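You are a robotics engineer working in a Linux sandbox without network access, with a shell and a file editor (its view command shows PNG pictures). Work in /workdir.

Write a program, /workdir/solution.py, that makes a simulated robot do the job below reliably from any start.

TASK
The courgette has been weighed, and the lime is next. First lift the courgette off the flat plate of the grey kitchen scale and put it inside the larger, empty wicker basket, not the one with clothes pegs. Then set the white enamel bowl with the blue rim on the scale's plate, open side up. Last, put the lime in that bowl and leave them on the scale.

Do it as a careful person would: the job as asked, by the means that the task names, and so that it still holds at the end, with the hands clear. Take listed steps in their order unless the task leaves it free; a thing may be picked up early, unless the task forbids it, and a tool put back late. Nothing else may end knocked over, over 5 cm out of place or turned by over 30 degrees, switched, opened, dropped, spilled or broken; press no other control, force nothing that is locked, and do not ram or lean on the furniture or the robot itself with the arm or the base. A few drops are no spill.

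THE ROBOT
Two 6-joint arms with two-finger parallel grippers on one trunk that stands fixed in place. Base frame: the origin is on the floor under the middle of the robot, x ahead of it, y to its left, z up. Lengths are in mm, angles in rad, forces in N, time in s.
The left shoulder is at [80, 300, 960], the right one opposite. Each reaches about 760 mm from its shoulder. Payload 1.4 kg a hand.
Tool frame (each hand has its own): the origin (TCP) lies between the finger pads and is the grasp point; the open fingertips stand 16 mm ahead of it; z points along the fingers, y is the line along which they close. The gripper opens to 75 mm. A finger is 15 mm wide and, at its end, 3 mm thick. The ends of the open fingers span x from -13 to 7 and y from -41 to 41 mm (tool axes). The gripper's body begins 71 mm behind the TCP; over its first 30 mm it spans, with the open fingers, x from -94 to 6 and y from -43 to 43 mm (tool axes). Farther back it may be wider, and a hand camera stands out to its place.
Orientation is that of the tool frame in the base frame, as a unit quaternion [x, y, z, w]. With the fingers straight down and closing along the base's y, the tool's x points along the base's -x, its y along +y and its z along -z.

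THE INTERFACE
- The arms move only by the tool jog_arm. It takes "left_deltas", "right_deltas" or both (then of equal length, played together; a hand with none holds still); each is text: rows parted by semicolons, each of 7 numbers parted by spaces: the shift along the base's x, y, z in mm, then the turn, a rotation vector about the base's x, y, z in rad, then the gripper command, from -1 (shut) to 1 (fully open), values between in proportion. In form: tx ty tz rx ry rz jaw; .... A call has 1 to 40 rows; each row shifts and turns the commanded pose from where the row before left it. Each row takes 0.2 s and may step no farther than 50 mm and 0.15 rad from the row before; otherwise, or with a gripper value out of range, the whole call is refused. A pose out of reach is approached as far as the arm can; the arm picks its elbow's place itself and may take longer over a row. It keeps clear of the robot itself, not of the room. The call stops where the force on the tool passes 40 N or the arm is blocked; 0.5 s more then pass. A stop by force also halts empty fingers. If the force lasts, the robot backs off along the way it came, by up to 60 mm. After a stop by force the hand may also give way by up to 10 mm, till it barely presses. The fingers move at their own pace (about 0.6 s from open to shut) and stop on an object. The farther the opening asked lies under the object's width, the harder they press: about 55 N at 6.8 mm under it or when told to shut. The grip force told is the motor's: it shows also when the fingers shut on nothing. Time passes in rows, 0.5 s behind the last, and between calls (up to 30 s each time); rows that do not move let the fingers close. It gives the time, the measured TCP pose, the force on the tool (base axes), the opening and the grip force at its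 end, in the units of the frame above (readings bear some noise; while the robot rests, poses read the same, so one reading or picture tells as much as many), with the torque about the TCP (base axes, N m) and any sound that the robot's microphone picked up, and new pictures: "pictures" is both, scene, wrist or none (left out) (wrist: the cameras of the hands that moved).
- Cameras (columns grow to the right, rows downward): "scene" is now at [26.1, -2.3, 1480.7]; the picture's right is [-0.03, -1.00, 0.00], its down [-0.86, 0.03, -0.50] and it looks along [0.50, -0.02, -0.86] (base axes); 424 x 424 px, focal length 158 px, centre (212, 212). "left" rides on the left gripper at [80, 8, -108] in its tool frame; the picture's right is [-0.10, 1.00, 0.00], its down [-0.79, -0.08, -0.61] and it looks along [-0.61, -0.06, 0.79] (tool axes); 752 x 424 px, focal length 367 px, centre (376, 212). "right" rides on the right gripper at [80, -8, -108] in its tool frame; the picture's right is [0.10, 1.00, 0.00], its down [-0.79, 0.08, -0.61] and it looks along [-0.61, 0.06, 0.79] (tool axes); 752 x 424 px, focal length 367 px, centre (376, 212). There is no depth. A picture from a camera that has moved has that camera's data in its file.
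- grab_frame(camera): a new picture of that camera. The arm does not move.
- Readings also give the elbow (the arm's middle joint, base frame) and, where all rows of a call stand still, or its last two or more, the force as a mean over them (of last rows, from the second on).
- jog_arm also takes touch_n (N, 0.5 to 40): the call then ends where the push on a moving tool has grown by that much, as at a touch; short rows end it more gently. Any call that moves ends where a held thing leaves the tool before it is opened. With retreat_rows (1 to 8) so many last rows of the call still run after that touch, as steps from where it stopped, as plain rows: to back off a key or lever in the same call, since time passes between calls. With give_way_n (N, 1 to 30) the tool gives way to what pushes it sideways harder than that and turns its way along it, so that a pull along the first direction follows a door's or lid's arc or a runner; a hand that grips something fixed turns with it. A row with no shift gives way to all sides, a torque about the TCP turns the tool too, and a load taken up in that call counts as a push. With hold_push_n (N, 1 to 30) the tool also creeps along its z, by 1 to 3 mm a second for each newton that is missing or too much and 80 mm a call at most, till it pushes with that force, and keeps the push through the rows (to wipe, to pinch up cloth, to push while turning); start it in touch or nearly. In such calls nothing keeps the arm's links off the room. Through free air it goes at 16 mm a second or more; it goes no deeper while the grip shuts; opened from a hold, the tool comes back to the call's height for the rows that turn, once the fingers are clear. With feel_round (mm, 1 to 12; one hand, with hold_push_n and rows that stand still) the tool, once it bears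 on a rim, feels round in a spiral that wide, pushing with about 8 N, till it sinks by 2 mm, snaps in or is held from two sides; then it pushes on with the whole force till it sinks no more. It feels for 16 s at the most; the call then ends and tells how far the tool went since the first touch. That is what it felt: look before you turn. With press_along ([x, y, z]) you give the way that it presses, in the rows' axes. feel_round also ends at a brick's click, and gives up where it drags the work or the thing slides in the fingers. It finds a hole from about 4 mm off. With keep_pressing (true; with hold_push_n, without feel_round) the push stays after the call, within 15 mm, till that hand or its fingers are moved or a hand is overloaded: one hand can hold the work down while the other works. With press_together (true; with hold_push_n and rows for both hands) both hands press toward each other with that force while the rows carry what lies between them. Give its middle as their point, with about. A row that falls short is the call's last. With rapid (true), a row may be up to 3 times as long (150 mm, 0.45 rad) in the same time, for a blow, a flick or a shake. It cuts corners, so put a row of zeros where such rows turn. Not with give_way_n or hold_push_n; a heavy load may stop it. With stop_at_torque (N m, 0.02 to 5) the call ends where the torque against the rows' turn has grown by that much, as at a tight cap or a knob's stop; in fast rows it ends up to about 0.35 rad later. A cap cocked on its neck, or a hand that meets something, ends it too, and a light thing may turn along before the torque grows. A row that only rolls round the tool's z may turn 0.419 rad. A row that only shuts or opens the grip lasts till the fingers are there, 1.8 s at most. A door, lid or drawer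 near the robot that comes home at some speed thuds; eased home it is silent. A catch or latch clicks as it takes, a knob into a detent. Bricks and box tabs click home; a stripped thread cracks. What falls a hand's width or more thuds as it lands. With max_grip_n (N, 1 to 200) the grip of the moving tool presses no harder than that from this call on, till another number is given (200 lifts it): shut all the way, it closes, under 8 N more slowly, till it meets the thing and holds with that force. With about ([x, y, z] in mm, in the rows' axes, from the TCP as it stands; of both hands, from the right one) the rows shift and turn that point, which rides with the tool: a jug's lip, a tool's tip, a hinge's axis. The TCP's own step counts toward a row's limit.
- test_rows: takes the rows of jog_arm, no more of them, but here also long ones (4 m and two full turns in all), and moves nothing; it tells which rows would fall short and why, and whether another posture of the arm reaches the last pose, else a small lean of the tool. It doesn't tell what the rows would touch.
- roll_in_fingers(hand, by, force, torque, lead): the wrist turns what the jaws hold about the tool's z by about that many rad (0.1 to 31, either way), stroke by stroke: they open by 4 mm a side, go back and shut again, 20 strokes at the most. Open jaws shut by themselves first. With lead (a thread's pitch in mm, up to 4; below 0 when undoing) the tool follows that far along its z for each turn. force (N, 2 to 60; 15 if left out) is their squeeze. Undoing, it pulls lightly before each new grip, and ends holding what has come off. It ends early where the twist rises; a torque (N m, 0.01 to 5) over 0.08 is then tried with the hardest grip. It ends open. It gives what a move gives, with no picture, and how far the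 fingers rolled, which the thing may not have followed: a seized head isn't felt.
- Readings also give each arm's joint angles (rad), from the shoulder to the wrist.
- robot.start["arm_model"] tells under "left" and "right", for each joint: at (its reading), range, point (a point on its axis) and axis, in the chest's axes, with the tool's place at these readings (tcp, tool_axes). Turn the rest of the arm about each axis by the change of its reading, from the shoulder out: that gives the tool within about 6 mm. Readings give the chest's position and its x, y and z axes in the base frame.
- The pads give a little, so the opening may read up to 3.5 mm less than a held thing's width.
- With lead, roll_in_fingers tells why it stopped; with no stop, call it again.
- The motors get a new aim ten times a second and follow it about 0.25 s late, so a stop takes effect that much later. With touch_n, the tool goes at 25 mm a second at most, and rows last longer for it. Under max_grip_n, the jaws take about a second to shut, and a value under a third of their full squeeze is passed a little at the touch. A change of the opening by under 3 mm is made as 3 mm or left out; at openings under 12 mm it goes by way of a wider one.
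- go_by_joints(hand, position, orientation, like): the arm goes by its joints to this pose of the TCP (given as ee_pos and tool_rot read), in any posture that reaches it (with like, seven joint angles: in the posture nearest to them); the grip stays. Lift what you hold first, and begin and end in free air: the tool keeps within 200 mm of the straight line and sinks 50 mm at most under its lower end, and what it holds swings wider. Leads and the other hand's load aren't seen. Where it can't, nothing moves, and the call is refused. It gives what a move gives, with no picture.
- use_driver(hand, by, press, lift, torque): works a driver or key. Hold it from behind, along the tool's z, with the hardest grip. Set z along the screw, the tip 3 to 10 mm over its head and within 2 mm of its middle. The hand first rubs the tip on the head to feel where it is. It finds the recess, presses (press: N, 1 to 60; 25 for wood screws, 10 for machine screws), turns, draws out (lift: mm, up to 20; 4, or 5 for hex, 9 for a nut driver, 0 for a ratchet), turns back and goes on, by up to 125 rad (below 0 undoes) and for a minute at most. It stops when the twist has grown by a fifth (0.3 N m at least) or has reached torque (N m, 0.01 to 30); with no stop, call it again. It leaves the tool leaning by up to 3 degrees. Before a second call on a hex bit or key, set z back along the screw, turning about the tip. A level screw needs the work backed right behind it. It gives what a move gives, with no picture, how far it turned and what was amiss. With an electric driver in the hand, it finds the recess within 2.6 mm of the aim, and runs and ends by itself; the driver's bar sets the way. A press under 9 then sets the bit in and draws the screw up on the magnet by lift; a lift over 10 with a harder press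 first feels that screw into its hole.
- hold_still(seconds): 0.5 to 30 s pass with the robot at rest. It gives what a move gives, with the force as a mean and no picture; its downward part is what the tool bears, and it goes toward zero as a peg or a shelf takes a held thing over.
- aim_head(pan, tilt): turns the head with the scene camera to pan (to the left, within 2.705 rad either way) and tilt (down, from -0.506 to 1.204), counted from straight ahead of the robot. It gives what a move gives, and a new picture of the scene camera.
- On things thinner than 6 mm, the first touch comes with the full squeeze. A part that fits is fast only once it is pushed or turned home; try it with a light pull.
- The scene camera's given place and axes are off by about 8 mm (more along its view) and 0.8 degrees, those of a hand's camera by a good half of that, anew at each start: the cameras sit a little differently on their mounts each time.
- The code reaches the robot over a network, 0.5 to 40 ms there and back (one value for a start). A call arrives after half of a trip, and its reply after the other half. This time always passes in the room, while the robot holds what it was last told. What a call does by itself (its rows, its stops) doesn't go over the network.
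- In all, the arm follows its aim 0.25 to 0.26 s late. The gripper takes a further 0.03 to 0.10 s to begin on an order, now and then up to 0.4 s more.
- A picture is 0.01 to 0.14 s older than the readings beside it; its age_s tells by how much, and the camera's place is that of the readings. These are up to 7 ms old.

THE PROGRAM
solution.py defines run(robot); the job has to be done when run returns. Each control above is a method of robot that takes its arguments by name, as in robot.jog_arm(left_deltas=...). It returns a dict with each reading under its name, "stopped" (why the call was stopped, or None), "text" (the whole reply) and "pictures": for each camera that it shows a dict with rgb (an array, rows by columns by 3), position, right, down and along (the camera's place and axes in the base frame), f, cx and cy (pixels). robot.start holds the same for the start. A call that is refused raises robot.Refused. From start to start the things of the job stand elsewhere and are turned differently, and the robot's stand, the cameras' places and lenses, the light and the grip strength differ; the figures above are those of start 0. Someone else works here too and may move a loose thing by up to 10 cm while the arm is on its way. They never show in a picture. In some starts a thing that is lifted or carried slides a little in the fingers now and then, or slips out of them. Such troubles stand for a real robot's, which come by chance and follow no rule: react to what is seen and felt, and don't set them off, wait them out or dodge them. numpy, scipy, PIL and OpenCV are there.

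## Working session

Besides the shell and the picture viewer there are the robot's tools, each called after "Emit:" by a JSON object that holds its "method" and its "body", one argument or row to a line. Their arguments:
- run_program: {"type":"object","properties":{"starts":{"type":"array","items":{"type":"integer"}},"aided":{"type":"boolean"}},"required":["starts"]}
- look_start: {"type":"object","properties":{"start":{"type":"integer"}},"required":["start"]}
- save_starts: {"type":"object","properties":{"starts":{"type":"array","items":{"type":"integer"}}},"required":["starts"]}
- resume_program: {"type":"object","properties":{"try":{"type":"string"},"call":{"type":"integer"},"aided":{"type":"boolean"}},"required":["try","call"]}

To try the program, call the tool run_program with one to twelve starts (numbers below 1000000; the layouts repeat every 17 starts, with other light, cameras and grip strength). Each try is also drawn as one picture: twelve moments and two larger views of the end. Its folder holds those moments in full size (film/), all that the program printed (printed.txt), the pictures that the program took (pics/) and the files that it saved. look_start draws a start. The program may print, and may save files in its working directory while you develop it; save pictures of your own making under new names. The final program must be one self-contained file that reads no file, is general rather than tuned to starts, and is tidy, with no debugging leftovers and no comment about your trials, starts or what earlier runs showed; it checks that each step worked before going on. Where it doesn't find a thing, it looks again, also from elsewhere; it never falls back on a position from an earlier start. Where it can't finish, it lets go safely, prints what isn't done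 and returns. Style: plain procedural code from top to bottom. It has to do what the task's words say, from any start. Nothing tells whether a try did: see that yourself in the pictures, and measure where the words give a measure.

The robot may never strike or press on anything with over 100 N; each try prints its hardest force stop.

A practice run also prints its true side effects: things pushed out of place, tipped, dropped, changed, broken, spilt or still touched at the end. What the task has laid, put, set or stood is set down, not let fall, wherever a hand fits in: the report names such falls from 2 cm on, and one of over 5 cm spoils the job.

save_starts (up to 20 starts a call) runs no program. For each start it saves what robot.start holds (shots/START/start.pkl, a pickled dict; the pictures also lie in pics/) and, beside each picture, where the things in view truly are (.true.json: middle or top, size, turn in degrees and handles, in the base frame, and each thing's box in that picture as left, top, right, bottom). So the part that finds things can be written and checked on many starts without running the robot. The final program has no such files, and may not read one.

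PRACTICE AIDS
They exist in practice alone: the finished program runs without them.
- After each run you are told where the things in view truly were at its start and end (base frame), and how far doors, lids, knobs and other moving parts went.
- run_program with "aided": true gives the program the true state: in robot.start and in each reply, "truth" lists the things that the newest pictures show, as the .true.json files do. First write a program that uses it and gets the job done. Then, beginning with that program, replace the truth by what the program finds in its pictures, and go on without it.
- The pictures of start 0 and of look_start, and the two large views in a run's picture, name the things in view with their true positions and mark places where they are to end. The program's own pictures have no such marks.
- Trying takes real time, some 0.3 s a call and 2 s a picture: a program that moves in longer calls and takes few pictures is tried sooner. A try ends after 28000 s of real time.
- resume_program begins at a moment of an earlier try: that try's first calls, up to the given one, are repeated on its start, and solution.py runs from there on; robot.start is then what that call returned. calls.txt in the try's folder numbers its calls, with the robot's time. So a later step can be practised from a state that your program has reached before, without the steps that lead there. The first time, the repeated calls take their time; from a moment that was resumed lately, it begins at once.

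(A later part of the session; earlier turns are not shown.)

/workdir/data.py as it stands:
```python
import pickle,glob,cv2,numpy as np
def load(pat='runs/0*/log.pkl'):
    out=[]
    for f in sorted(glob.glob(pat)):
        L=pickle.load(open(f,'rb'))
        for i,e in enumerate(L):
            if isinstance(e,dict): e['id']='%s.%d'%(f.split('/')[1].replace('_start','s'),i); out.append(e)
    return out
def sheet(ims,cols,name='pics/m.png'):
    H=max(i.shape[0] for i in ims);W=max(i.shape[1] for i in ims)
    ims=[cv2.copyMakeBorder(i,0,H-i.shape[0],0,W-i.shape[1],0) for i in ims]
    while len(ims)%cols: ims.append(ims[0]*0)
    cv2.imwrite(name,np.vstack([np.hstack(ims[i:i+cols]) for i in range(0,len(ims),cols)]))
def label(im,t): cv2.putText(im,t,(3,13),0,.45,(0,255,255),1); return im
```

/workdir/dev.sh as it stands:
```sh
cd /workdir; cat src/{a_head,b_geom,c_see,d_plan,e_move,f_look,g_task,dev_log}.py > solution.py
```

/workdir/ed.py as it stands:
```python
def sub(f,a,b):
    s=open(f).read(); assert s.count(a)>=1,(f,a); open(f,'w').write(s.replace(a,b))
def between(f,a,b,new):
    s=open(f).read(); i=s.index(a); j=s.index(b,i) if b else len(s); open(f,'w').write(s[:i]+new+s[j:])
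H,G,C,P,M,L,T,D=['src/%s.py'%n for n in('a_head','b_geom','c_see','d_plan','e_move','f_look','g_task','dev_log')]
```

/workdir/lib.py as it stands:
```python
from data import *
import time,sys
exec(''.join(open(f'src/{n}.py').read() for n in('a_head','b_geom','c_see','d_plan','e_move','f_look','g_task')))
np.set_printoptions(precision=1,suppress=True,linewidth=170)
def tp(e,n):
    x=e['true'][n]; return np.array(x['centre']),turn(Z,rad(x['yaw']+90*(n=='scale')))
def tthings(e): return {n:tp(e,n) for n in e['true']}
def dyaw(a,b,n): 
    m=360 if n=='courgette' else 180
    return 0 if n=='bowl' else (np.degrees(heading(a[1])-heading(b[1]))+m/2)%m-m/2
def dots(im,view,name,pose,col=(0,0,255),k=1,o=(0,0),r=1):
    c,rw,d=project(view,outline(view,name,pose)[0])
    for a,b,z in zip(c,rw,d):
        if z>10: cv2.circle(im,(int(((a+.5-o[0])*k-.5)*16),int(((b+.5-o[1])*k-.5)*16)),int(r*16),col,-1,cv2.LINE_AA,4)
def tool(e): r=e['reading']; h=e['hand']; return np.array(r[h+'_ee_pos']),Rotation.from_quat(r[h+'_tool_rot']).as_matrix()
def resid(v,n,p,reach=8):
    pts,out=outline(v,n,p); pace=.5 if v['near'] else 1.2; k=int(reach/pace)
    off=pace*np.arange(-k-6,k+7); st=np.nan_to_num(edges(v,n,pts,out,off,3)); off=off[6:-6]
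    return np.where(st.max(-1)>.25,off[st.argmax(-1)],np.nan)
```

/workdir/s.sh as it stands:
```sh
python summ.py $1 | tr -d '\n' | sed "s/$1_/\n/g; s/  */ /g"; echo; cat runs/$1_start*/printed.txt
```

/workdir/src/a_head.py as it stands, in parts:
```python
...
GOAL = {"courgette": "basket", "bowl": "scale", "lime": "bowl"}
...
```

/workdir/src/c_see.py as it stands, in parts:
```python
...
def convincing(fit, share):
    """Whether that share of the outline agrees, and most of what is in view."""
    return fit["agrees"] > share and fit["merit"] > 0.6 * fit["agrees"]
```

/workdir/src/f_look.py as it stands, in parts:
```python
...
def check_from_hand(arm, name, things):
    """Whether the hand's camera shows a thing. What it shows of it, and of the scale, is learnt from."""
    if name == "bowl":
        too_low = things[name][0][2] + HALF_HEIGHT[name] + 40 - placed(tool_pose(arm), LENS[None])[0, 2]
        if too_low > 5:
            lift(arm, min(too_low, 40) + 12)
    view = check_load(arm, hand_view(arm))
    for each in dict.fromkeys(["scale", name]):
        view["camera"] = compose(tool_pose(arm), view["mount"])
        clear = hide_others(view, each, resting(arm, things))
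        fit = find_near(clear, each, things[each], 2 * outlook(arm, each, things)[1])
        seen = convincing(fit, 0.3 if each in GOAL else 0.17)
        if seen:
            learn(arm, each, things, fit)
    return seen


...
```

Emit:
{"method": "run_program", "body": {
  "starts": [3001,3002,3003,3004,3005,3006,3007,3008,3009,3010,3011,3012]
}}

```text
start 3001: the program ran to its end; ended at 224 s after 128 calls; force stops 0; side effects: none; picture: runs/023_start3001/film.png
truly, at the start (base frame, mm): courgette middle [550.0, -120.0, 966.0], turned -90.0 degrees; mending basket middle [534.0, -430.0, 965.0], turned -21.0 degrees; enamel bowl middle [512.0, 291.0, 961.0], turned 173.0 degrees; kitchen scale pan top [558.0, -120.0, 943.0], turned -90.0 degrees; lime middle [555.0, 88.0, 948.0], turned 136.0 degrees; kitchen scale middle [540.0, -120.0, 934.0], turned -90.0 degrees; rechargeable cell middle [561.0, 591.0, 932.0], turned -89.0 degrees; card laundry ticket middle [710.0, 310.0, 925.0], turned -90.0 degrees; cells drawer middle [717.0, 295.0, 772.0], slid to 0.0 (shut 0.0, open 460.0); pegs drawer middle [717.0, -360.0, 772.0], slid to 0.2 (shut 0.0, open 460.0); laundry pod middle [734.0, -170.0, 933.0], turned -76.0 degrees
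truly, at the end (base frame, mm): courgette middle [551.0, -425.0, 952.0], turned -49.0 degrees; mending basket middle [534.0, -430.0, 965.0], turned -21.0 degrees; enamel bowl middle [568.0, -122.0, 979.0], turned 175.0 degrees; kitchen scale pan top [558.0, -120.0, 943.0], turned -90.0 degrees; lime middle [570.0, -120.0, 970.0], turned 143.0 degrees; rechargeable cell middle [511.0, 591.0, 932.0], turned -96.0 degrees; leak alarm middle [533.0, 750.0, 938.0], turned -90.0 degrees; rechargeable cell middle [561.0, 591.0, 932.0], turned -89.0 degrees
truly, parts that move: cells drawer slides from 0 (shut) to 460 (open) mm: 0 at the start, 0 to 0 on the way, 0 at the end; pegs drawer slides from 0 (shut) to 460 (open) mm: 0.2 at the start, 0.2 to 0.2 on the way, 0.2 at the end; peg leg cn turns from 0 (shut) to 17 (open) degrees: -0 at the start, -0 to -0 on the way, -0 at the end; peg leg cl turns from 0 (shut) to 17 (open) degrees: -0 at the start, -0 to -0 on the way, -0 at the end; peg leg co turns from 0 (shut) to 17 (open) degrees: -0 at the start, -0 to -0 on the way, -0 at the end; kitchen scale tare button slides from 0 (shut) to 2 (open) mm: -0 at the start, -0 to -0 on the way, -0 at the end; moisture meter switch turns from 0 (shut) to 36 (open) degrees: -0 at the start, -0 to -0 on the way, -0 at the end; peg leg ck turns from 0 (shut) to 17 (open) degrees: -0 at the start, -0 to -0 on the way, -0 at the end

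start 3002: the program ran to its end; ended at 188 s after 103 calls; force stops 0; side effects: none; picture: runs/023_start3002/film.png
truly, at the start (base frame, mm): courgette middle [600.0, 2.0, 966.0], turned -90.0 degrees; mending basket middle [612.0, -251.0, 965.0], turned -96.0 degrees; enamel bowl middle [588.0, 349.0, 961.0], turned -48.0 degrees; kitchen scale pan top [608.0, 2.0, 943.0], turned -90.0 degrees; lime middle [557.0, 171.0, 948.0], turned 82.0 degrees; kitchen scale middle [590.0, 2.0, 934.0], turned -90.0 degrees; card laundry ticket middle [760.0, 310.0, 925.0], turned -90.0 degrees; cells drawer middle [767.0, 295.0, 772.0], slid to 0.0 (shut 0.0, open 460.0); pegs drawer middle [767.0, -360.0, 772.0], slid to 0.2 (shut 0.0, open 460.0); laundry pod middle [784.0, -170.0, 933.0], turned -76.0 degrees; card laundry ticket middle [820.0, 310.0, 925.0], turned -95.0 degrees
truly, at the end (base frame, mm): courgette middle [624.0, -253.0, 954.0], turned -119.0 degrees; mending basket middle [614.0, -249.0, 965.0], turned -96.0 degrees; enamel bowl middle [613.0, -1.0, 979.0], turned -53.0 degrees; kitchen scale pan top [608.0, 2.0, 943.0], turned -90.0 degrees; lime middle [628.0, -2.0, 970.0], turned 8.0 degrees; rechargeable cell middle [561.0, 591.0, 932.0], turned -96.0 degrees
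truly, parts that move: cells drawer slides from 0 (shut) to 460 (open) mm: 0 at the start, 0 to 0 on the way, 0 at the end; pegs drawer slides from 0 (shut) to 460 (open) mm: 0.2 at the start, 0.2 to 0.2 on the way, 0.2 at the end; peg leg ck turns from 0 (shut) to 17 (open) degrees: -0 at the start, -0 to -0 on the way, -0 at the end; peg leg cl turns from 0 (shut) to 17 (open) degrees: -0 at the start, -0 to -0 on the way, -0 at the end; peg leg cn turns from 0 (shut) to 17 (open) degrees: -0 at the start, -0 to -0 on the way, -0 at the end; kitchen scale tare button slides from 0 (shut) to 2 (open) mm: -0 at the start, -0 to -0 on the way, -0 at the end; moisture meter switch turns from 0 (shut) to 36 (open) degrees: -0 at the start, -0 to -0 on the way, -0 at the end; pods drawer slides from 0 (shut) to 460 (open) mm: 0 at the start, 0 to 0 on the way, 0 at the end

start 3003: the program ran to its end; ended at 191 s after 111 calls; force stops 0; side effects: none; picture: runs/023_start3003/film.png
truly, at the start (base frame, mm): courgette middle [575.0, 0.0, 966.0], turned -90.0 degrees; mending basket middle [546.0, -280.0, 965.0], turned 50.0 degrees; enamel bowl middle [515.0, 384.0, 961.0], turned 149.0 degrees; kitchen scale pan top [583.0, 0.0, 943.0], turned -90.0 degrees; lime middle [547.0, 167.0, 948.0], turned -140.0 degrees; kitchen scale middle [565.0, 0.0, 934.0], turned -90.0 degrees; rechargeable cell middle [511.0, 641.0, 932.0], turned -96.0 degrees; card laundry ticket middle [710.0, 360.0, 925.0], turned -90.0 degrees; pegs drawer middle [717.0, -310.0, 772.0], slid to 0.2 (shut 0.0, open 460.0); cells drawer middle [717.0, 345.0, 772.0], slid to 0.0 (shut 0.0, open 460.0); rechargeable cell middle [561.0, 641.0, 932.0], turned -89.0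 degrees
truly, at the end (base frame, mm): courgette middle [544.0, -283.0, 954.0], turned -156.0 degrees; mending basket middle [546.0, -280.0, 965.0], turned 50.0 degrees; enamel bowl middle [584.0, 4.0, 979.0], turned 154.0 degrees; kitchen scale pan top [583.0, 0.0, 943.0], turned -90.0 degrees; lime middle [608.0, -11.0, 970.0], turned 143.0 degrees; rechargeable cell middle [511.0, 641.0, 932.0], turned -96.0 degrees; rechargeable cell middle [561.0, 641.0, 932.0], turned -89.0 degrees
truly, parts that move: pegs drawer slides from 0 (shut) to 460 (open) mm: 0.2 at the start, 0.2 to 0.2 on the way, 0.2 at the end; cells drawer slides from 0 (shut) to 460 (open) mm: 0 at the start, 0 to 0 on the way, 0 at the end; kitchen scale tare button slides from 0 (shut) to 2 (open) mm: -0 at the start, -0 to -0 on the way, -0 at the end; moisture meter switch turns from 0 (shut) to 36 (open) degrees: -0 at the start, -0 to -0 on the way, -0 at the end; peg leg ck turns from 0 (shut) to 17 (open) degrees: -0 at the start, -0 to -0 on the way, -0 at the end; peg leg cn turns from 0 (shut) to 17 (open) degrees: -0 at the start, -0 to -0 on the way, -0 at the end; peg leg cl turns from 0 (shut) to 17 (open) degrees: -0 at the start, -0 to -0 on the way, -0 at the end; peg leg co turns from 0 (shut) to 17 (open) degrees: -0 at the start, -0 to -0 on the way, -0 at the end

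start 3004: the program ran to its end; ended at 185 s after 103 calls; force stops 0; side effects: none; picture: runs/023_start3004/film.png
truly, at the start (base frame, mm): courgette middle [500.0, -21.0, 966.0], turned -90.0 degrees; mending basket middle [506.0, -352.0, 965.0], turned -19.0 degrees; enamel bowl middle [504.0, 432.0, 961.0], turned 26.0 degrees; kitchen scale pan top [508.0, -21.0, 943.0], turned -90.0 degrees; lime middle [414.0, 169.0, 948.0], turned 179.0 degrees; kitchen scale middle [490.0, -21.0, 934.0], turned -90.0 degrees; card laundry ticket middle [660.0, 310.0, 925.0], turned -90.0 degrees; laundry pod middle [684.0, -170.0, 933.0], turned -76.0 degrees; cells drawer middle [667.0, 295.0, 772.0], slid to 0.0 (shut 0.0, open 460.0); pegs drawer middle [667.0, -360.0, 772.0], slid to 0.2 (shut 0.0, open 460.0); leak alarm middle [483.0, 750.0, 938.0], turned -90.0 degrees; card laundry ticket middle [720.0, 310.0, 925.0], turned -95.0 degrees
truly, at the end (base frame, mm): courgette middle [510.0, -362.0, 955.0], turned -171.0 degrees; mending basket middle [506.0, -352.0, 965.0], turned -19.0 degrees; enamel bowl middle [517.0, -18.0, 979.0], turned 33.0 degrees; kitchen scale pan top [508.0, -21.0, 943.0], turned -90.0 degrees; lime middle [532.0, -38.0, 970.0], turned 160.0 degrees; rechargeable cell middle [461.0, 591.0, 932.0], turned -96.0 degrees; rechargeable cell middle [511.0, 591.0, 932.0], turned -89.0 degrees; leak alarm middle [483.0, 750.0, 938.0], turned -90.0 degrees
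truly, parts that move: cells drawer slides from 0 (shut) to 460 (open) mm: 0 at the start, 0 to 0 on the way, 0 at the end; pegs drawer slides from 0 (shut) to 460 (open) mm: 0.2 at the start, 0.2 to 0.2 on the way, 0.2 at the end; peg leg cn turns from 0 (shut) to 17 (open) degrees: -0 at the start, -0 to -0 on the way, -0 at the end; peg leg co turns from 0 (shut) to 17 (open) degrees: -0 at the start, -0 to -0 on the way, -0 at the end; kitchen scale tare button slides from 0 (shut) to 2 (open) mm: -0 at the start, -0 to -0 on the way, -0 at the end; peg leg ck turns from 0 (shut) to 17 (open) degrees: -0 at the start, -0 to -0 on the way, -0 at the end; peg leg cl turns from 0 (shut) to 17 (open) degrees: -0 at the start, -0 to -0 on the way, -0 at the end; moisture meter switch turns from 0 (shut) to 36 (open) degrees: -0 at the start, -0 to -0 on the way, -0 at the end

start 3005: the program ran to its end; ended at 182 s after 101 calls; force stops 0; side effects: none; picture: runs/023_start3005/film.png
truly, at the start (base frame, mm): courgette middle [600.0, 21.0, 966.0], turned -90.0 degrees; mending basket middle [584.0, -340.0, 965.0], turned -54.0 degrees; enamel bowl middle [600.0, 353.0, 961.0], turned -87.0 degrees; kitchen scale pan top [608.0, 21.0, 943.0], turned -90.0 degrees; lime middle [574.0, 178.0, 948.0], turned -51.0 degrees; kitchen scale middle [590.0, 21.0, 934.0], turned -90.0 degrees; card laundry ticket middle [760.0, 310.0, 925.0], turned -90.0 degrees; cells drawer middle [767.0, 295.0, 772.0], slid to 0.0 (shut 0.0, open 460.0); card laundry ticket middle [820.0, 310.0, 925.0], turned -95.0 degrees
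truly, at the end (base frame, mm): courgette middle [591.0, -347.0, 954.0], turned -81.0 degrees; mending basket middle [584.0, -341.0, 965.0], turned -53.0 degrees; enamel bowl middle [615.0, 25.0, 979.0], turned -82.0 degrees; kitchen scale pan top [608.0, 21.0, 943.0], turned -90.0 degrees; lime middle [645.0, 18.0, 970.0], turned -43.0 degrees
truly, parts that move: cells drawer slides from 0 (shut) to 460 (open) mm: 0 at the start, 0 to 0 on the way, 0 at the end; pegs drawer slides from 0 (shut) to 460 (open) mm: 0.2 at the start, 0.2 to 0.2 on the way, 0.2 at the end; kitchen scale tare button slides from 0 (shut) to 2 (open) mm: -0 at the start, -0 to -0 on the way, -0 at the end; peg leg ck turns from 0 (shut) to 17 (open) degrees: -0 at the start, -0 to -0 on the way, -0 at the end; peg leg cn turns from 0 (shut) to 17 (open) degrees: -0 at the start, -0 to -0 on the way, -0 at the end; peg leg cl turns from 0 (shut) to 17 (open) degrees: -0 at the start, -0 to -0 on the way, -0 at the end; peg leg co turns from 0 (shut) to 17 (open) degrees: -0 at the start, -0 to -0 on the way, -0 at the end; button press ram slides from 0 (shut) to 64 (open) mm: 0 at the start, 0 to 0 on the way, 0 at the end

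start 3006: the program ran to its end; ended at 223 s after 122 calls; force stops 0; side effects: none; picture: runs/023_start3006/film.png
truly, at the start (base frame, mm): courgette middle [600.0, -95.0, 966.0], turned -90.0 degrees; mending basket middle [566.0, -341.0, 965.0], turned -7.0 degrees; enamel bowl middle [562.0, 330.0, 961.0], turned -168.0 degrees; kitchen scale pan top [608.0, -95.0, 943.0], turned -90.0 degrees; lime middle [638.0, 85.0, 948.0], turned 24.0 degrees; kitchen scale middle [590.0, -95.0, 934.0], turned -90.0 degrees; rechargeable cell middle [561.0, 591.0, 932.0], turned -96.0 degrees; rechargeable cell middle [611.0, 591.0, 932.0], turned -89.0 degrees
truly, at the end (base frame, mm): courgette middle [570.0, -343.0, 954.0], turned -160.0 degrees; mending basket middle [566.0, -341.0, 965.0], turned -7.0 degrees; enamel bowl middle [595.0, -85.0, 979.0], turned -142.0 degrees; kitchen scale pan top [608.0, -95.0, 943.0], turned -90.0 degrees; lime middle [608.0, -105.0, 970.0], turned -23.0 degrees; rechargeable cell middle [561.0, 591.0, 932.0], turned -96.0 degrees
truly, parts that move: peg leg cn turns from 0 (shut) to 17 (open) degrees: -0 at the start, -0 to -0 on the way, -0 at the end; peg leg co turns from 0 (shut) to 17 (open) degrees: -0 at the start, -0 to -0 on the way, -0 at the end; pegs drawer slides from 0 (shut) to 460 (open) mm: 0.2 at the start, 0.2 to 0.2 on the way, 0.2 at the end; kitchen scale tare button slides from 0 (shut) to 2 (open) mm: -0 at the start, -0 to -0 on the way, -0 at the end; peg leg ck turns from 0 (shut) to 17 (open) degrees: -0 at the start, -0 to -0 on the way, -0 at the end; peg leg cl turns from 0 (shut) to 17 (open) degrees: -0 at the start, -0 to -0 on the way, -0 at the end;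 moisture meter switch turns from 0 (shut) to 36 (open) degrees: -0 at the start, -0 to -0 on the way, -0 at the end; cells drawer slides from 0 (shut) to 460 (open) mm: 0 at the start, 0 to 0 on the way, 0 at the end

start 3007: the program ran to its end; ended at 178 s after 101 calls; force stops 0; side effects: none; picture: runs/023_start3007/film.png
truly, at the start (base frame, mm): courgette middle [500.0, -22.0, 966.0], turned -90.0 degrees; mending basket middle [494.0, -342.0, 965.0], turned -155.0 degrees; enamel bowl middle [507.0, 420.0, 961.0], turned 60.0 degrees; kitchen scale pan top [508.0, -22.0, 943.0], turned -90.0 degrees; lime middle [465.0, 156.0, 948.0], turned 62.0 degrees; card laundry ticket middle [660.0, 410.0, 925.0], turned -90.0 degrees; kitchen scale middle [490.0, -22.0, 934.0], turned -90.0 degrees; card laundry ticket middle [720.0, 410.0, 925.0], turned -95.0 degrees
truly, at the end (base frame, mm): courgette middle [494.0, -343.0, 954.0], turned -127.0 degrees; mending basket middle [494.0, -342.0, 965.0], turned -155.0 degrees; enamel bowl middle [518.0, -34.0, 979.0], turned 43.0 degrees; kitchen scale pan top [508.0, -22.0, 943.0], turned -90.0 degrees; lime middle [522.0, -36.0, 970.0], turned 61.0 degrees; rechargeable cell middle [461.0, 691.0, 932.0], turned -96.0 degrees; rechargeable cell middle [511.0, 691.0, 932.0], turned -89.0 degrees; yellow duster middle [533.0, -811.0, 926.0], its own corners [[414.0, -731.0, 926.0], [449.0, -925.0, 926.0], [645.0, -890.0, 926.0], [610.0, -696.0, 926.0]], 100% lying open
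truly, parts that move: peg leg cn turns from 0 (shut) to 17 (open) degrees: -0 at the start, -0 to -0 on the way, -0 at the end; peg leg co turns from 0 (shut) to 17 (open) degrees: -0 at the start, -0 to -0 on the way, -0 at the end; peg leg cl turns from 0 (shut) to 17 (open) degrees: -0 at the start, -0 to -0 on the way, -0 at the end; pegs drawer slides from 0 (shut) to 460 (open) mm: 0.2 at the start, 0.2 to 0.2 on the way, 0.2 at the end; kitchen scale tare button slides from 0 (shut) to 2 (open) mm: -0 at the start, -0 to -0 on the way, -0 at the end; peg leg ck turns from 0 (shut) to 17 (open) degrees: -0 at the start, -0 to -0 on the way, -0 at the end; moisture meter switch turns from 0 (shut) to 36 (open) degrees: -0 at the start, -0 to -0 on the way, -0 at the end; cells drawer slides from 0 (shut) to 460 (open) mm: 0 at the start, 0 to 0 on the way, 0 at the end

start 3008: the program ran to its end; ended at 267 s after 144 calls; force stops 0; side effects: none; picture: runs/023_start3008/film.png
truly, at the start (base frame, mm): courgette middle [600.0, 19.0, 966.0], turned -90.0 degrees; mending basket middle [613.0, -306.0, 965.0], turned 104.0 degrees; enamel bowl middle [597.0, 398.0, 961.0], turned 40.0 degrees; kitchen scale pan top [608.0, 19.0, 943.0], turned -90.0 degrees; lime middle [569.0, 199.0, 948.0], turned -1.0 degrees; kitchen scale middle [590.0, 19.0, 934.0], turned -90.0 degrees; card laundry ticket middle [760.0, 310.0, 925.0], turned -90.0 degrees; cells drawer middle [767.0, 295.0, 772.0], slid to 0.0 (shut 0.0, open 460.0); pegs drawer middle [767.0, -360.0, 772.0], slid to 0.2 (shut 0.0, open 460.0); laundry pod middle [784.0, -170.0, 933.0], turned -76.0 degrees; card laundry ticket middle [820.0, 310.0, 925.0], turned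 -95.0 degrees
truly, at the end (base frame, mm): courgette middle [579.0, -398.0, 954.0], turned -105.0 degrees; mending basket middle [574.0, -391.0, 965.0], turned 103.0 degrees; enamel bowl middle [616.0, 16.0, 979.0], turned 29.0 degrees; kitchen scale pan top [608.0, 19.0, 943.0], turned -90.0 degrees; lime middle [634.0, 8.0, 970.0], turned -31.0 degrees
truly, parts that move: cells drawer slides from 0 (shut) to 460 (open) mm: 0 at the start, 0 to 0 on the way, 0 at the end; pegs drawer slides from 0 (shut) to 460 (open) mm: 0.2 at the start, 0.2 to 0.2 on the way, 0.2 at the end; peg leg ck turns from 0 (shut) to 17 (open) degrees: -0 at the start, -0 to -0 on the way, -0 at the end; peg leg cl turns from 0 (shut) to 17 (open) degrees: -0 at the start, -0 to -0 on the way, -0 at the end; peg leg cn turns from 0 (shut) to 17 (open) degrees: -0 at the start, -0 to -0 on the way, -0 at the end; kitchen scale tare button slides from 0 (shut) to 2 (open) mm: -0 at the start, -0 to -0 on the way, -0 at the end; peg leg co turns from 0 (shut) to 17 (open) degrees: -0 at the start, -0 to -0 on the way, -0 at the end; moisture meter switch turns from 0 (shut) to 36 (open) degrees: -0 at the start, -0 to -0 on the way, -0 at the end

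start 3009: the program ran to its end; ended at 261 s after 145 calls; force stops 0; side effects: none; picture: runs/023_start3009/film.png
truly, at the start (base frame, mm): courgette middle [550.0, -59.0, 966.0], turned -90.0 degrees; mending basket middle [551.0, -457.0, 965.0], turned -32.0 degrees; enamel bowl middle [531.0, 295.0, 961.0], turned -26.0 degrees; kitchen scale pan top [558.0, -59.0, 943.0], turned -90.0 degrees; lime middle [510.0, 100.0, 948.0], turned 39.0 degrees; kitchen scale middle [540.0, -59.0, 934.0], turned -90.0 degrees; card laundry ticket middle [710.0, 360.0, 925.0], turned -90.0 degrees; pegs drawer middle [717.0, -310.0, 772.0], slid to 0.2 (shut 0.0, open 460.0); cells drawer middle [717.0, 345.0, 772.0], slid to 0.0 (shut 0.0, open 460.0); rechargeable cell middle [561.0, 641.0, 932.0], turned -89.0 degrees
truly, at the end (base frame, mm): courgette middle [554.0, -462.0, 954.0], turned -56.0 degrees; mending basket middle [551.0, -457.0, 965.0], turned -32.0 degrees; enamel bowl middle [570.0, -61.0, 979.0], turned 17.0 degrees; kitchen scale pan top [558.0, -59.0, 943.0], turned -90.0 degrees; lime middle [574.0, -61.0, 970.0], turned 44.0 degrees; rechargeable cell middle [511.0, 641.0, 932.0], turned -96.0 degrees; rechargeable cell middle [561.0, 641.0, 932.0], turned -89.0 degrees
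truly, parts that move: pegs drawer slides from 0 (shut) to 460 (open) mm: 0.2 at the start, 0.2 to 0.2 on the way, 0.2 at the end; cells drawer slides from 0 (shut) to 460 (open) mm: 0 at the start, 0 to 0 on the way, 0 at the end; peg leg cn turns from 0 (shut) to 17 (open) degrees: -0 at the start, -0 to -0 on the way, -0 at the end; peg leg co turns from 0 (shut) to 17 (open) degrees: -0 at the start, -0 to -0 on the way, -0 at the end; peg leg cl turns from 0 (shut) to 17 (open) degrees: -0 at the start, -0 to -0 on the way, -0 at the end; peg leg ck turns from 0 (shut) to 17 (open) degrees: -0 at the start, -0 to -0 on the way, -0 at the end; kitchen scale tare button slides from 0 (shut) to 2 (open) mm: -0 at the start, -0 to -0 on the way, -0 at the end; moisture meter switch turns from 0 (shut) to 36 (open) degrees: -0 at the start, -0 to -0 on the way, -0 at the end

start 3010: the program ran to its end; ended at 181 s after 101 calls; force stops 0; side effects: none; picture: runs/023_start3010/film.png
truly, at the start (base frame, mm): courgette middle [600.0, -89.0, 966.0], turned -90.0 degrees; mending basket middle [592.0, -397.0, 965.0], turned -103.0 degrees; enamel bowl middle [553.0, 324.0, 961.0], turned 16.0 degrees; kitchen scale pan top [608.0, -89.0, 943.0], turned -90.0 degrees; lime middle [501.0, 55.0, 948.0], turned 5.0 degrees; kitchen scale middle [590.0, -89.0, 934.0], turned -90.0 degrees; rechargeable cell middle [561.0, 591.0, 932.0], turned -96.0 degrees; pegs drawer middle [767.0, -360.0, 772.0], slid to 0.2 (shut 0.0, open 460.0); laundry pod middle [784.0, -170.0, 933.0], turned -76.0 degrees; rechargeable cell middle [611.0, 591.0, 932.0], turned -89.0 degrees; laundry pod middle [710.0, -259.0, 583.0], turned -90.0 degrees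; peg leg ck middle [836.0, -367.0, 936.0], turned to -0.0 degrees (shut 0.0, open 17.0)
truly, at the end (base frame, mm): courgette middle [592.0, -406.0, 954.0], turned -131.0 degrees; mending basket middle [592.0, -397.0, 965.0], turned -103.0 degrees; enamel bowl middle [613.0, -87.0, 979.0], turned 2.0 degrees; kitchen scale pan top [608.0, -89.0, 943.0], turned -90.0 degrees; lime middle [628.0, -73.0, 970.0], turned 2.0 degrees; rechargeable cell middle [561.0, 591.0, 932.0], turned -96.0 degrees
truly, parts that move: pegs drawer slides from 0 (shut) to 460 (open) mm: 0.2 at the start, 0.2 to 0.2 on the way, 0.2 at the end; peg leg ck turns from 0 (shut) to 17 (open) degrees: -0 at the start, -0 to -0 on the way, -0 at the end; peg leg cn turns from 0 (shut) to 17 (open) degrees: -0 at the start, -0 to -0 on the way, -0 at the end; peg leg co turns from 0 (shut) to 17 (open) degrees: -0 at the start, -0 to -0 on the way, -0 at the end; kitchen scale tare button slides from 0 (shut) to 2 (open) mm: -0 at the start, -0 to -0 on the way, -0 at the end; peg leg cl turns from 0 (shut) to 17 (open) degrees: -0 at the start, -0 to -0 on the way, -0 at the end; moisture meter switch turns from 0 (shut) to 36 (open) degrees: -0 at the start, -0 to -0 on the way, -0 at the end; cells drawer slides from 0 (shut) to 460 (open) mm: 0 at the start, 0 to 0 on the way, 0 at the end

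start 3011: the program ran to its end; ended at 214 s after 114 calls; force stops 0; side effects: none; picture: runs/023_start3011/film.png
truly, at the start (base frame, mm): courgette middle [650.0, 43.0, 966.0], turned -90.0 degrees; mending basket middle [635.0, -298.0, 965.0], turned 30.0 degrees; enamel bowl middle [676.0, 450.0, 961.0], turned 3.0 degrees; kitchen scale pan top [658.0, 43.0, 943.0], turned -90.0 degrees; lime middle [546.0, 179.0, 948.0], turned -113.0 degrees; kitchen scale middle [640.0, 43.0, 934.0], turned -90.0 degrees; card laundry ticket middle [810.0, 360.0, 925.0], turned -90.0 degrees; cells drawer middle [817.0, 345.0, 772.0], slid to 0.0 (shut 0.0, open 460.0)
truly, at the end (base frame, mm): courgette middle [647.0, -306.0, 958.0], turned -125.0 degrees; mending basket middle [637.0, -296.0, 965.0], turned 30.0 degrees; enamel bowl middle [652.0, 41.0, 979.0], turned -18.0 degrees; kitchen scale pan top [658.0, 43.0, 943.0], turned -90.0 degrees; lime middle [683.0, 41.0, 970.0], turned 2.0 degrees
truly, parts that move: cells drawer slides from 0 (shut) to 460 (open) mm: 0 at the start, 0 to 0 on the way, 0 at the end; pegs drawer slides from 0 (shut) to 460 (open) mm: 0.2 at the start, 0.2 to 0.2 on the way, 0.2 at the end; peg leg ck turns from 0 (shut) to 17 (open) degrees: -0 at the start, -0 to -0 on the way, -0 at the end; peg leg cn turns from 0 (shut) to 17 (open) degrees: -0 at the start, -0 to -0 on the way, -0 at the end; peg leg cl turns from 0 (shut) to 17 (open) degrees: -0 at the start, -0 to -0 on the way, -0 at the end; peg leg co turns from 0 (shut) to 17 (open) degrees: -0 at the start, -0 to -0 on the way, -0 at the end; kitchen scale tare button slides from 0 (shut) to 2 (open) mm: -0 at the start, -0 to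 -0 on the way, -0 at the end; pods drawer slides from 0 (shut) to 460 (open) mm: 0 at the start, 0 to 0 on the way, 0 at the end

start 3012: the program ran to its end; ended at 184 s after 103 calls; force stops 0; side effects: none; picture: runs/023_start3012/film.png
truly, at the start (base frame, mm): courgette middle [550.0, -95.0, 966.0], turned -90.0 degrees; mending basket middle [545.0, -411.0, 965.0], turned 160.0 degrees; enamel bowl middle [494.0, 330.0, 961.0], turned 106.0 degrees; kitchen scale pan top [558.0, -95.0, 943.0], turned -90.0 degrees; lime middle [608.0, 78.0, 948.0], turned 118.0 degrees; kitchen scale middle [540.0, -95.0, 934.0], turned -90.0 degrees; rechargeable cell middle [561.0, 591.0, 932.0], turned -89.0 degrees; card laundry ticket middle [710.0, 310.0, 925.0], turned -90.0 degrees; cells drawer middle [717.0, 295.0, 772.0], slid to 0.0 (shut 0.0, open 460.0); pegs drawer middle [717.0, -360.0, 772.0], slid to 0.2 (shut 0.0, open 460.0); laundry pod middle [734.0, -170.0, 933.0], turned -76.0 degrees
truly, at the end (base frame, mm): courgette middle [551.0, -411.0, 954.0], turned -172.0 degrees; mending basket middle [547.0, -410.0, 965.0], turned 160.0 degrees; enamel bowl middle [561.0, -81.0, 979.0], turned 71.0 degrees; kitchen scale pan top [558.0, -95.0, 943.0], turned -90.0 degrees; lime middle [573.0, -92.0, 970.0], turned 128.0 degrees; rechargeable cell middle [511.0, 591.0, 932.0], turned -96.0 degrees; leak alarm middle [533.0, 750.0, 938.0], turned -90.0 degrees; rechargeable cell middle [561.0, 591.0, 932.0], turned -89.0 degrees
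truly, parts that move: cells drawer slides from 0 (shut) to 460 (open) mm: 0 at the start, 0 to 0 on the way, 0 at the end; pegs drawer slides from 0 (shut) to 460 (open) mm: 0.2 at the start, 0.2 to 0.2 on the way, 0.2 at the end; kitchen scale tare button slides from 0 (shut) to 2 (open) mm: -0 at the start, -0 to -0 on the way, -0 at the end; peg leg cn turns from 0 (shut) to 17 (open) degrees: -0 at the start, -0 to -0 on the way, -0 at the end; peg leg ck turns from 0 (shut) to 17 (open) degrees: -0 at the start, -0 to -0 on the way, -0 at the end; peg leg cl turns from 0 (shut) to 17 (open) degrees: -0 at the start, -0 to -0 on the way, -0 at the end; peg leg co turns from 0 (shut) to 17 (open) degrees: -0 at the start, -0 to -0 on the way, -0 at the end; moisture meter switch turns from 0 (shut) to 36 (open) degrees: -0 at the start, -0 to -0 on the way, -0 at the end
```

```bash
cd /workdir && bash s.sh 023
```

```text
start3001 co: op40.8 STOP(travel the held thing left t) rel co: op44.2 unseen low10 rel L[546 -430 954]0.63 bo: op2.9 low6 rel li: op48.2 low-2 rel
start3002 co: op44.3 low2 rel L[621 -246 954]0.52 bo: op7.6 low6 rel li: op46.6 low-7 rel
start3003 co: op42.1 unseen low-1 rel L[559 -278 954]0.71 bo: op2.7 low6 rel li: op43.7 low-12 rel
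start3004 co: op40.7 unseen low11 rel L[507 -361 954]0.70 bo: op2.8 low6 rel li: op44.2 low-2 rel
start3005 co: op42.6 low10 rel L[588 -345 954]0.63 bo: op7.2 low5 rel li: op44.2 low-8 rel
start3006 co: op41.1 unseen low-5 rel L[580 -346 954]0.75 bo: op5.4 STOP(travel the held thing left t) rel bo: op2.7 low5 rel li: op46.6 low-2 rel
start3007 co: op41.4 unseen low4 rel L[492 -334 954]0.75 bo: op2.8 low6 rel li: op45.4 low-4 rel
start3008 co: op40.7 STOP(travel the held thing left t) rel co: op41.4 STOP(travel the held thing left t) rel co: op41.4 low10 rel L[574 -402 954]0.57 bo: op8.0 low5 rel li: op44.7 low-1 rel
start3009 co: op40.7 STOP(travel the held thing left t) rel co: op41.0 low3 rel L[553 -466 954]0.70 bo: op6.5 STOP(travel the held thing left t) rel bo: op8.4 low4 rel li: op44.1 low-1 rel
start3010 co: op41.9 low7 rel L[588 -404 954]0.60 bo: op3.0 low5 rel li: op45.2 slid4/19 low-15 rel
start3011 co: unseen co: op40.0 low2 rel L[656 -307 954]0.70 bo: op3.9 low1 rel li: op44.7 slid3/19 low-2 rel
start3012 co: op40.5 unseen low-3 rel L[580 -419 942]0.37 bo: op2.7 low3 rel li: op44.3 low-9 rel
```

```bash
cd /workdir && for s in 3001 3008 3009 3006; do echo "-- $s"; grep -B4 -A0 "STOP" runs/023_start$s/log.txt | cut -c1-150 | grep -v "near\|follow"; grep SURVEY runs/023_start$s/log.txt | head -3; done; echo; sed -n '/=== move courgette/,/SURVEY/p' runs/023_start3011/log.txt | head -32 | cut -c1-150
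```

```text
-- 3001
 38.7 r pick<move_thing 2 [551 -115 976] lag [1 1 9] op 74.9 0  
 41.4 r set_fingers<pick 3 [550 -116 971] lag [-1 1 4] op 40.8 19  
 43.3 r lift<pick 7 [541 -120 989] lag [-6 -2 -24] op 40.8 19  
    grip co[543 -125 984] y-91 t1 dip-0 in hand [-5 0 6] was [-5 0 6] turned 0 mer 
 46.1 r travel<hover 18 [539 -195 1079] lag [0 0 0] op 11.3 0  STOP stopped in row 7 (right hand): the held thing left the tool; the comma
SURVEY ba[535 -425 965] bo[517 282 960] sc[541 -122 934] co[549 -120 966] li[556 83 948]
SURVEY ba[532 -428 965] bo[514 279 960] sc[538 -125 934] co[566 -184 966] li[554 81 948]
SURVEY ba[532 -435 965] bo[512 284 960] sc[535 -124 934] co[546 -430 954] li[553 83 948]
-- 3008
 40.8 r slide<pick 6 [600 22 978] lag [0 1 15] op 75.0 0  
 43.8 r set_fingers<pick 3 [601 22 973] lag [1 1 9] op 40.7 18  
 45.7 r lift<pick 7 [593 17 983] lag [-5 -3 -31] op 40.7 19  
    grip co[595 9 978] y-98 t2 dip-2 in hand [10 0 -1] was [10 0 -1] turned 0 mer 
 48.6 r travel<hover 19 [577 3 1106] lag [0 0 0] op 7.3 0  STOP stopped in row 5 (right hand): the held thing left the tool; the comma
--
 82.1 r pick<move_thing 2 [593 19 977] lag [1 -4 17] op 75.0 0  
 84.8 r set_fingers<pick 3 [595 24 972] lag [4 1 12] op 41.4 19  
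 86.9 r lift<pick 8 [586 18 982] lag [-4 -3 -32] op 41.4 20  
    grip co[583 3 978] y-104 t2 dip-1 in hand [14 0 -7] was [14 0 -7] turned 0 mer 
 89.9 r travel<hover 21 [603 -70 1040] lag [0 0 0] op 0.0 5  STOP stopped in row 6 (right hand): the held thing left the tool; the comma
SURVEY ba[601 -312 965] bo[603 383 960] sc[585 7 934] co[595 10 966] li[571 187 948]
SURVEY ba[568 -392 965] bo[609 389 960] sc[591 11 934] co[588 8 966] li[575 192 948]
SURVEY ba[567 -394 965] bo[608 392 960] sc[590 11 934] co[590 -38 966] li[574 193 948]
-- 3009
 42.5 r pick<move_thing 2 [553 -47 979] lag [-5 1 23] op 74.9 0  
 45.3 r set_fingers<pick 3 [558 -45 974] lag [-1 3 18] op 40.7 19  
 47.4 r lift<pick 8 [551 -50 989] lag [-5 -2 -27] op 40.7 19  
    grip co[555 -59 983] y-86 t3 dip3 in hand [-9 0 5] was [-9 0 5] turned 0 mer 
 49.2 r travel<hover 21 [568 -119 1028] lag [0 0 0] op 25.5 0  STOP stopped in row 6 (right hand): the held thing left the tool; the comma
--
146.4 l pick<move_thing 2 [461 308 978] lag [0 0 5] op 55.1 0  
149.1 l set_fingers<pick 3 [460 307 976] lag [-1 -1 3] op 6.5 33  
150.9 l lift<pick 6 [451 307 999] lag [-7 0 -18] op 6.5 34  
    grip bo[525 301 989] y0 t3 dip3 in hand [-9 -64 38] was [-5 -63 40] turned 1 mer 0.53 0.54 
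153.1 l travel<hover 17 [492 192 1053] lag [0 0 0] op 0.0 0  STOP stopped in row 8 (left hand): the held thing left the tool; the comman
SURVEY ba[559 -470 965] bo[541 296 960] sc[546 -65 934] co[556 -54 966] li[518 98 948]
SURVEY ba[554 -461 965] bo[542 297 960] sc[545 -61 934] co[569 -90 966] li[518 99 948]
SURVEY ba[551 -459 965] bo[541 295 960] sc[543 -62 934] co[553 -466 954] li[516 99 948]
-- 3006
107.3 l slide<pick 6 [494 310 979] lag [-1 0 6] op 55.1 0  
109.8 l set_fingers<pick 3 [495 310 974] lag [0 0 2] op 5.4 30  
111.6 l lift<pick 6 [483 309 998] lag [-9 0 -18] op 5.4 30  
    grip bo[554 328 987] y0 t1 dip1 in hand [-12 -64 35] was [-8 -62 37] turned 1 mer 0.51 0.51 
113.8 l travel<hover 19 [536 175 1051] lag [0 0 0] op 0.0 0  STOP stopped in row 8 (left hand): the held thing left the tool; the comman
SURVEY ba[573 -351 965] bo[581 332 960] sc[600 -104 934] co[609 -101 966] li[654 80 948]
SURVEY ba[563 -348 965] bo[570 331 960] sc[590 -103 934] co[580 -346 954] li[643 81 948]
SURVEY ba[564 -345 965] bo[596 248 960] sc[588 -102 934] co[581 -345 954] li[641 80 948]

=== move courgette
  plan left courgette inf
  plan right courgette 47.5 [637 14 969] tilt 59 lean -27 slant  55
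 25.5 r travel<go_over 16 [552 -272 1114] lag [0 -3 0] op 74.9 0  
    near head ba[618 -307 970] y31 t0 agr 0.63 mer 0.59
    near hand sc[632 32 934] y-1 t0 agr 0.00 mer 0.00
    near hand ba[642 -289 975] y30 t2 agr 0.49 mer 0.45
    hand True bias [-5 1 6 11 -14 10] ba[631 -303 965] bo[679 445 960] sc[639 37 934] co[648 41 966] li[546 174 948]
  plan right courgette 51.4 [644 20 969] tilt 59 lean -27 slant  55
 33.8 r travel<line_up 27 [608 -37 1014] lag [1 -4 7] op 74.9 0  
    near head co[649 41 966] y-92 t0 agr 0.54 mer 0.54
    near hand sc[649 32 927] y-1 t1 agr 0.30 mer 0.21
    near hand co[649 53 964] y-90 t1 agr 0.67 mer 0.58
    hand True bias [-1 -4 5 12 -18 11] ba[632 -302 965] bo[684 447 960] sc[644 37 934] co[649 43 966] li[549 175 948]
  follow [646 21 968] tilt 59 lean -27 slant  55
 37.0 r slide<line_up 5 [625 -8 987] lag [0 -3 4] op 74.9 0  
    near head co[652 40 967] y-92 t0 agr 0.44 mer 0.44
    near hand sc[649 37 933] y-0 t1 agr 0.26 mer 0.16
    near hand co[648 56 964] y-90 t0 agr 0.50 mer 0.25
    hand False bias [1 -6 5 16 -22 11] ba[631 -302 965] bo[685 447 960] sc[645 37 934] co[649 43 966] li[550 175 948]
 44.6 r travel<park 27 [154 -627 1093] lag [4 -2 3] op 74.9 0  
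SURVEY ba[632 -303 965] bo[685 448 960] sc[643 37 934] co[652 43 966] li[550 175 948]
=== move courgette
  plan left courgette inf
  plan right courgette 52.5 [648 21 969] tilt 59 lean -27 slant  55
 55.9 r travel<go_over 22 [543 -312 1113] lag [-2 -1 3] op 74.9 0  
    near head ba[625 -301 971] y30 t0 agr 0.60 mer 0.59
    near hand sc[640 28 925] y-0 t1 agr 0.30 mer 0.22
    near hand ba[630 -310 966] y30 t1 agr 0.54 mer 0.52
    hand True bias [1 -5 3 14 -13 7] ba[631 -307 965] bo[684 444 960] sc[642 33 934] co[651 40 966] li[549 172 948]
  plan right courgette 51.2 [647 18 969] tilt 59 lean -27 slant  55
 60.6 r travel<line_up 10 [612 -36 1017] lag [2 -3 10] op 74.9 0  
```

```bash
cd /workdir && python - <<'E'
from lib import *
for s in (3011,3012):
    for e in load(f'runs/023_start{s}/log.pkl')[:18]:
        if e['kind']=='close': print(e['id'],e['who'],[(f['name'][:2],round(float(f['fit']['agrees']),2),round(float(f['fit']['merit']),2)) for f in e['fits']])
E
python show.py 023s3011.6 023s3011.13 023s3012.12 023s3012.9
```

```text
023s3011.2 check_from_hand [('sc', 0.0, 0.0), ('ba', 0.49, 0.45)]
023s3011.4 check_from_hand [('sc', 0.3, 0.21), ('co', 0.67, 0.58)]
023s3011.6 check_from_hand [('sc', 0.26, 0.16), ('co', 0.5, 0.25)]
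023s3011.9 check_from_hand [('sc', 0.3, 0.22), ('ba', 0.54, 0.52)]
023s3011.11 check_from_hand [('sc', 0.36, 0.27), ('co', 0.65, 0.53)]
023s3011.13 check_from_hand [('sc', 0.27, 0.19), ('co', 0.57, 0.36)]
023s3011.14 pick []
023s3011.16 check_from_hand [('sc', 0.81, 0.81), ('ba', 0.21, 0.21)]
023s3012.2 check_from_hand [('sc', 0.2, 0.15), ('ba', 0.45, 0.39)]
023s3012.4 check_from_hand [('sc', 0.38, 0.35), ('co', 0.63, 0.62)]
023s3012.6 check_from_hand [('sc', 0.33, 0.31), ('co', 0.57, 0.54)]
023s3012.7 pick []
023s3012.9 check_from_hand [('sc', 0.29, 0.28), ('ba', 0.08, 0.08)]
023s3012.11 check_from_hand [('sc', 0.0, 0.0), ('ba', 0.56, 0.54)]
023s3012.12 look_into_basket [('co', 0.54, 0.37)]
023s3012.14 check_from_hand [('sc', 0.52, 0.49)]
023s3012.16 check_from_hand [('sc', 0.0, 0.0), ('bo', 0.63, 0.62)]
```

View /workdir/pics/m.png

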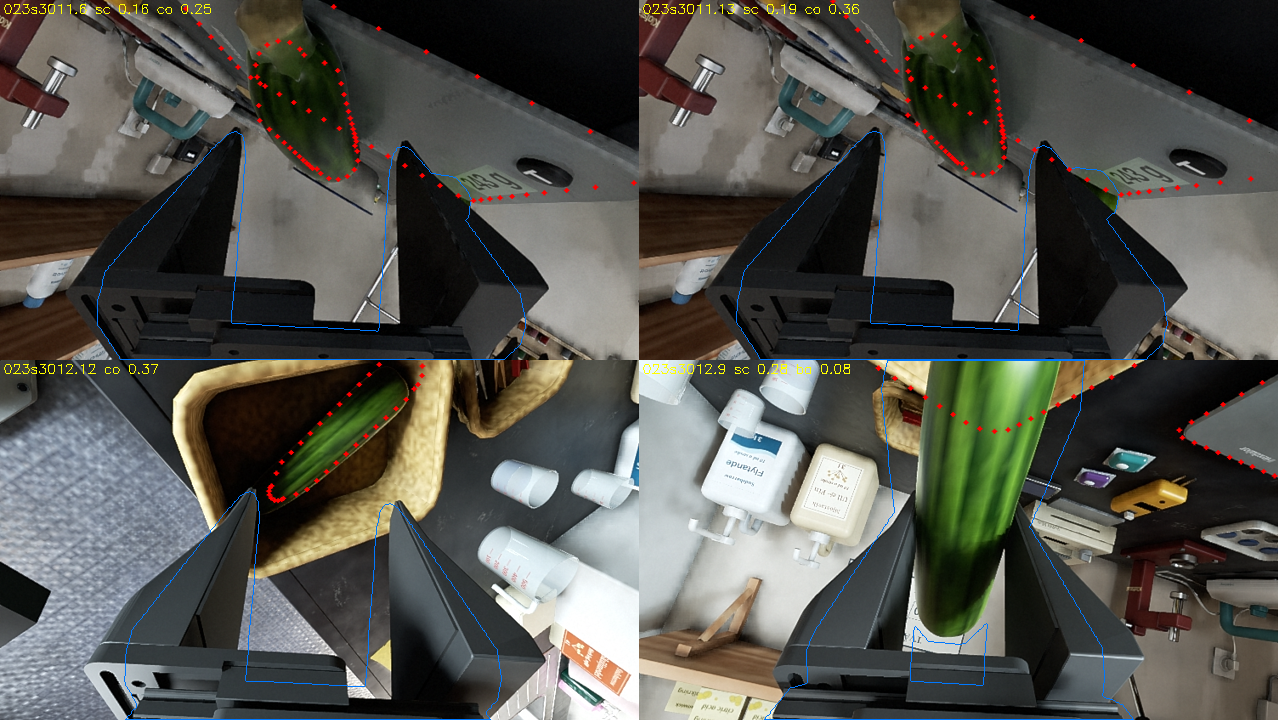

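```bash
cd /workdir && python - <<'E'
from lib import *
for e in load('runs/0[12][0234567]*/log.pkl'):
    for f in e['fits']:
        r=f['fit']
        if f['kind']=='near' and f['who'] in('check_from_hand','check_from_head') and r['agrees']>(0.25 if e['kind']=='head' else .3 if f['name'] in GOAL else .17) and 0.3<r['merit']/r['agrees']<0.63 and f['name']!='scale':
            print(e['id'],e['kind'],f['name'],'agr %.2f ratio %.2f'%(r['agrees'],r['merit']/r['agrees']),'step',(r['pose'][0]-f['args'][0][0]).round(), 'err',(r['pose'][0]-tp(e,f['name'])[0]).round() if f['name'] in e['true'] else '')
E
```

```text
013s40.3 head basket agr 0.40 ratio 0.58 step [3. 6. 1.] err [ 10. -11.   1.]
014s104.13 head bowl agr 0.37 ratio 0.55 step [-38. -31. -27.] err 
023s3011.6 close courgette agr 0.50 ratio 0.49 step [-1. 13. -2.] err 
023s3011.13 close courgette agr 0.57 ratio 0.63 step [-2.  9.  0.] err 
```

```bash
cd /workdir && python - <<'E'
from ed import *
sub(L,'''        seen = convincing(fit, 0.3 if each in GOAL else 0.17)
''','''        seen = convincing(fit, 0.3 if each in GOAL else 0.17) or fit["agrees"] > 0.45
''')
E
bash dev.sh; cp -r src src_v5
```

```text
(no output)
```

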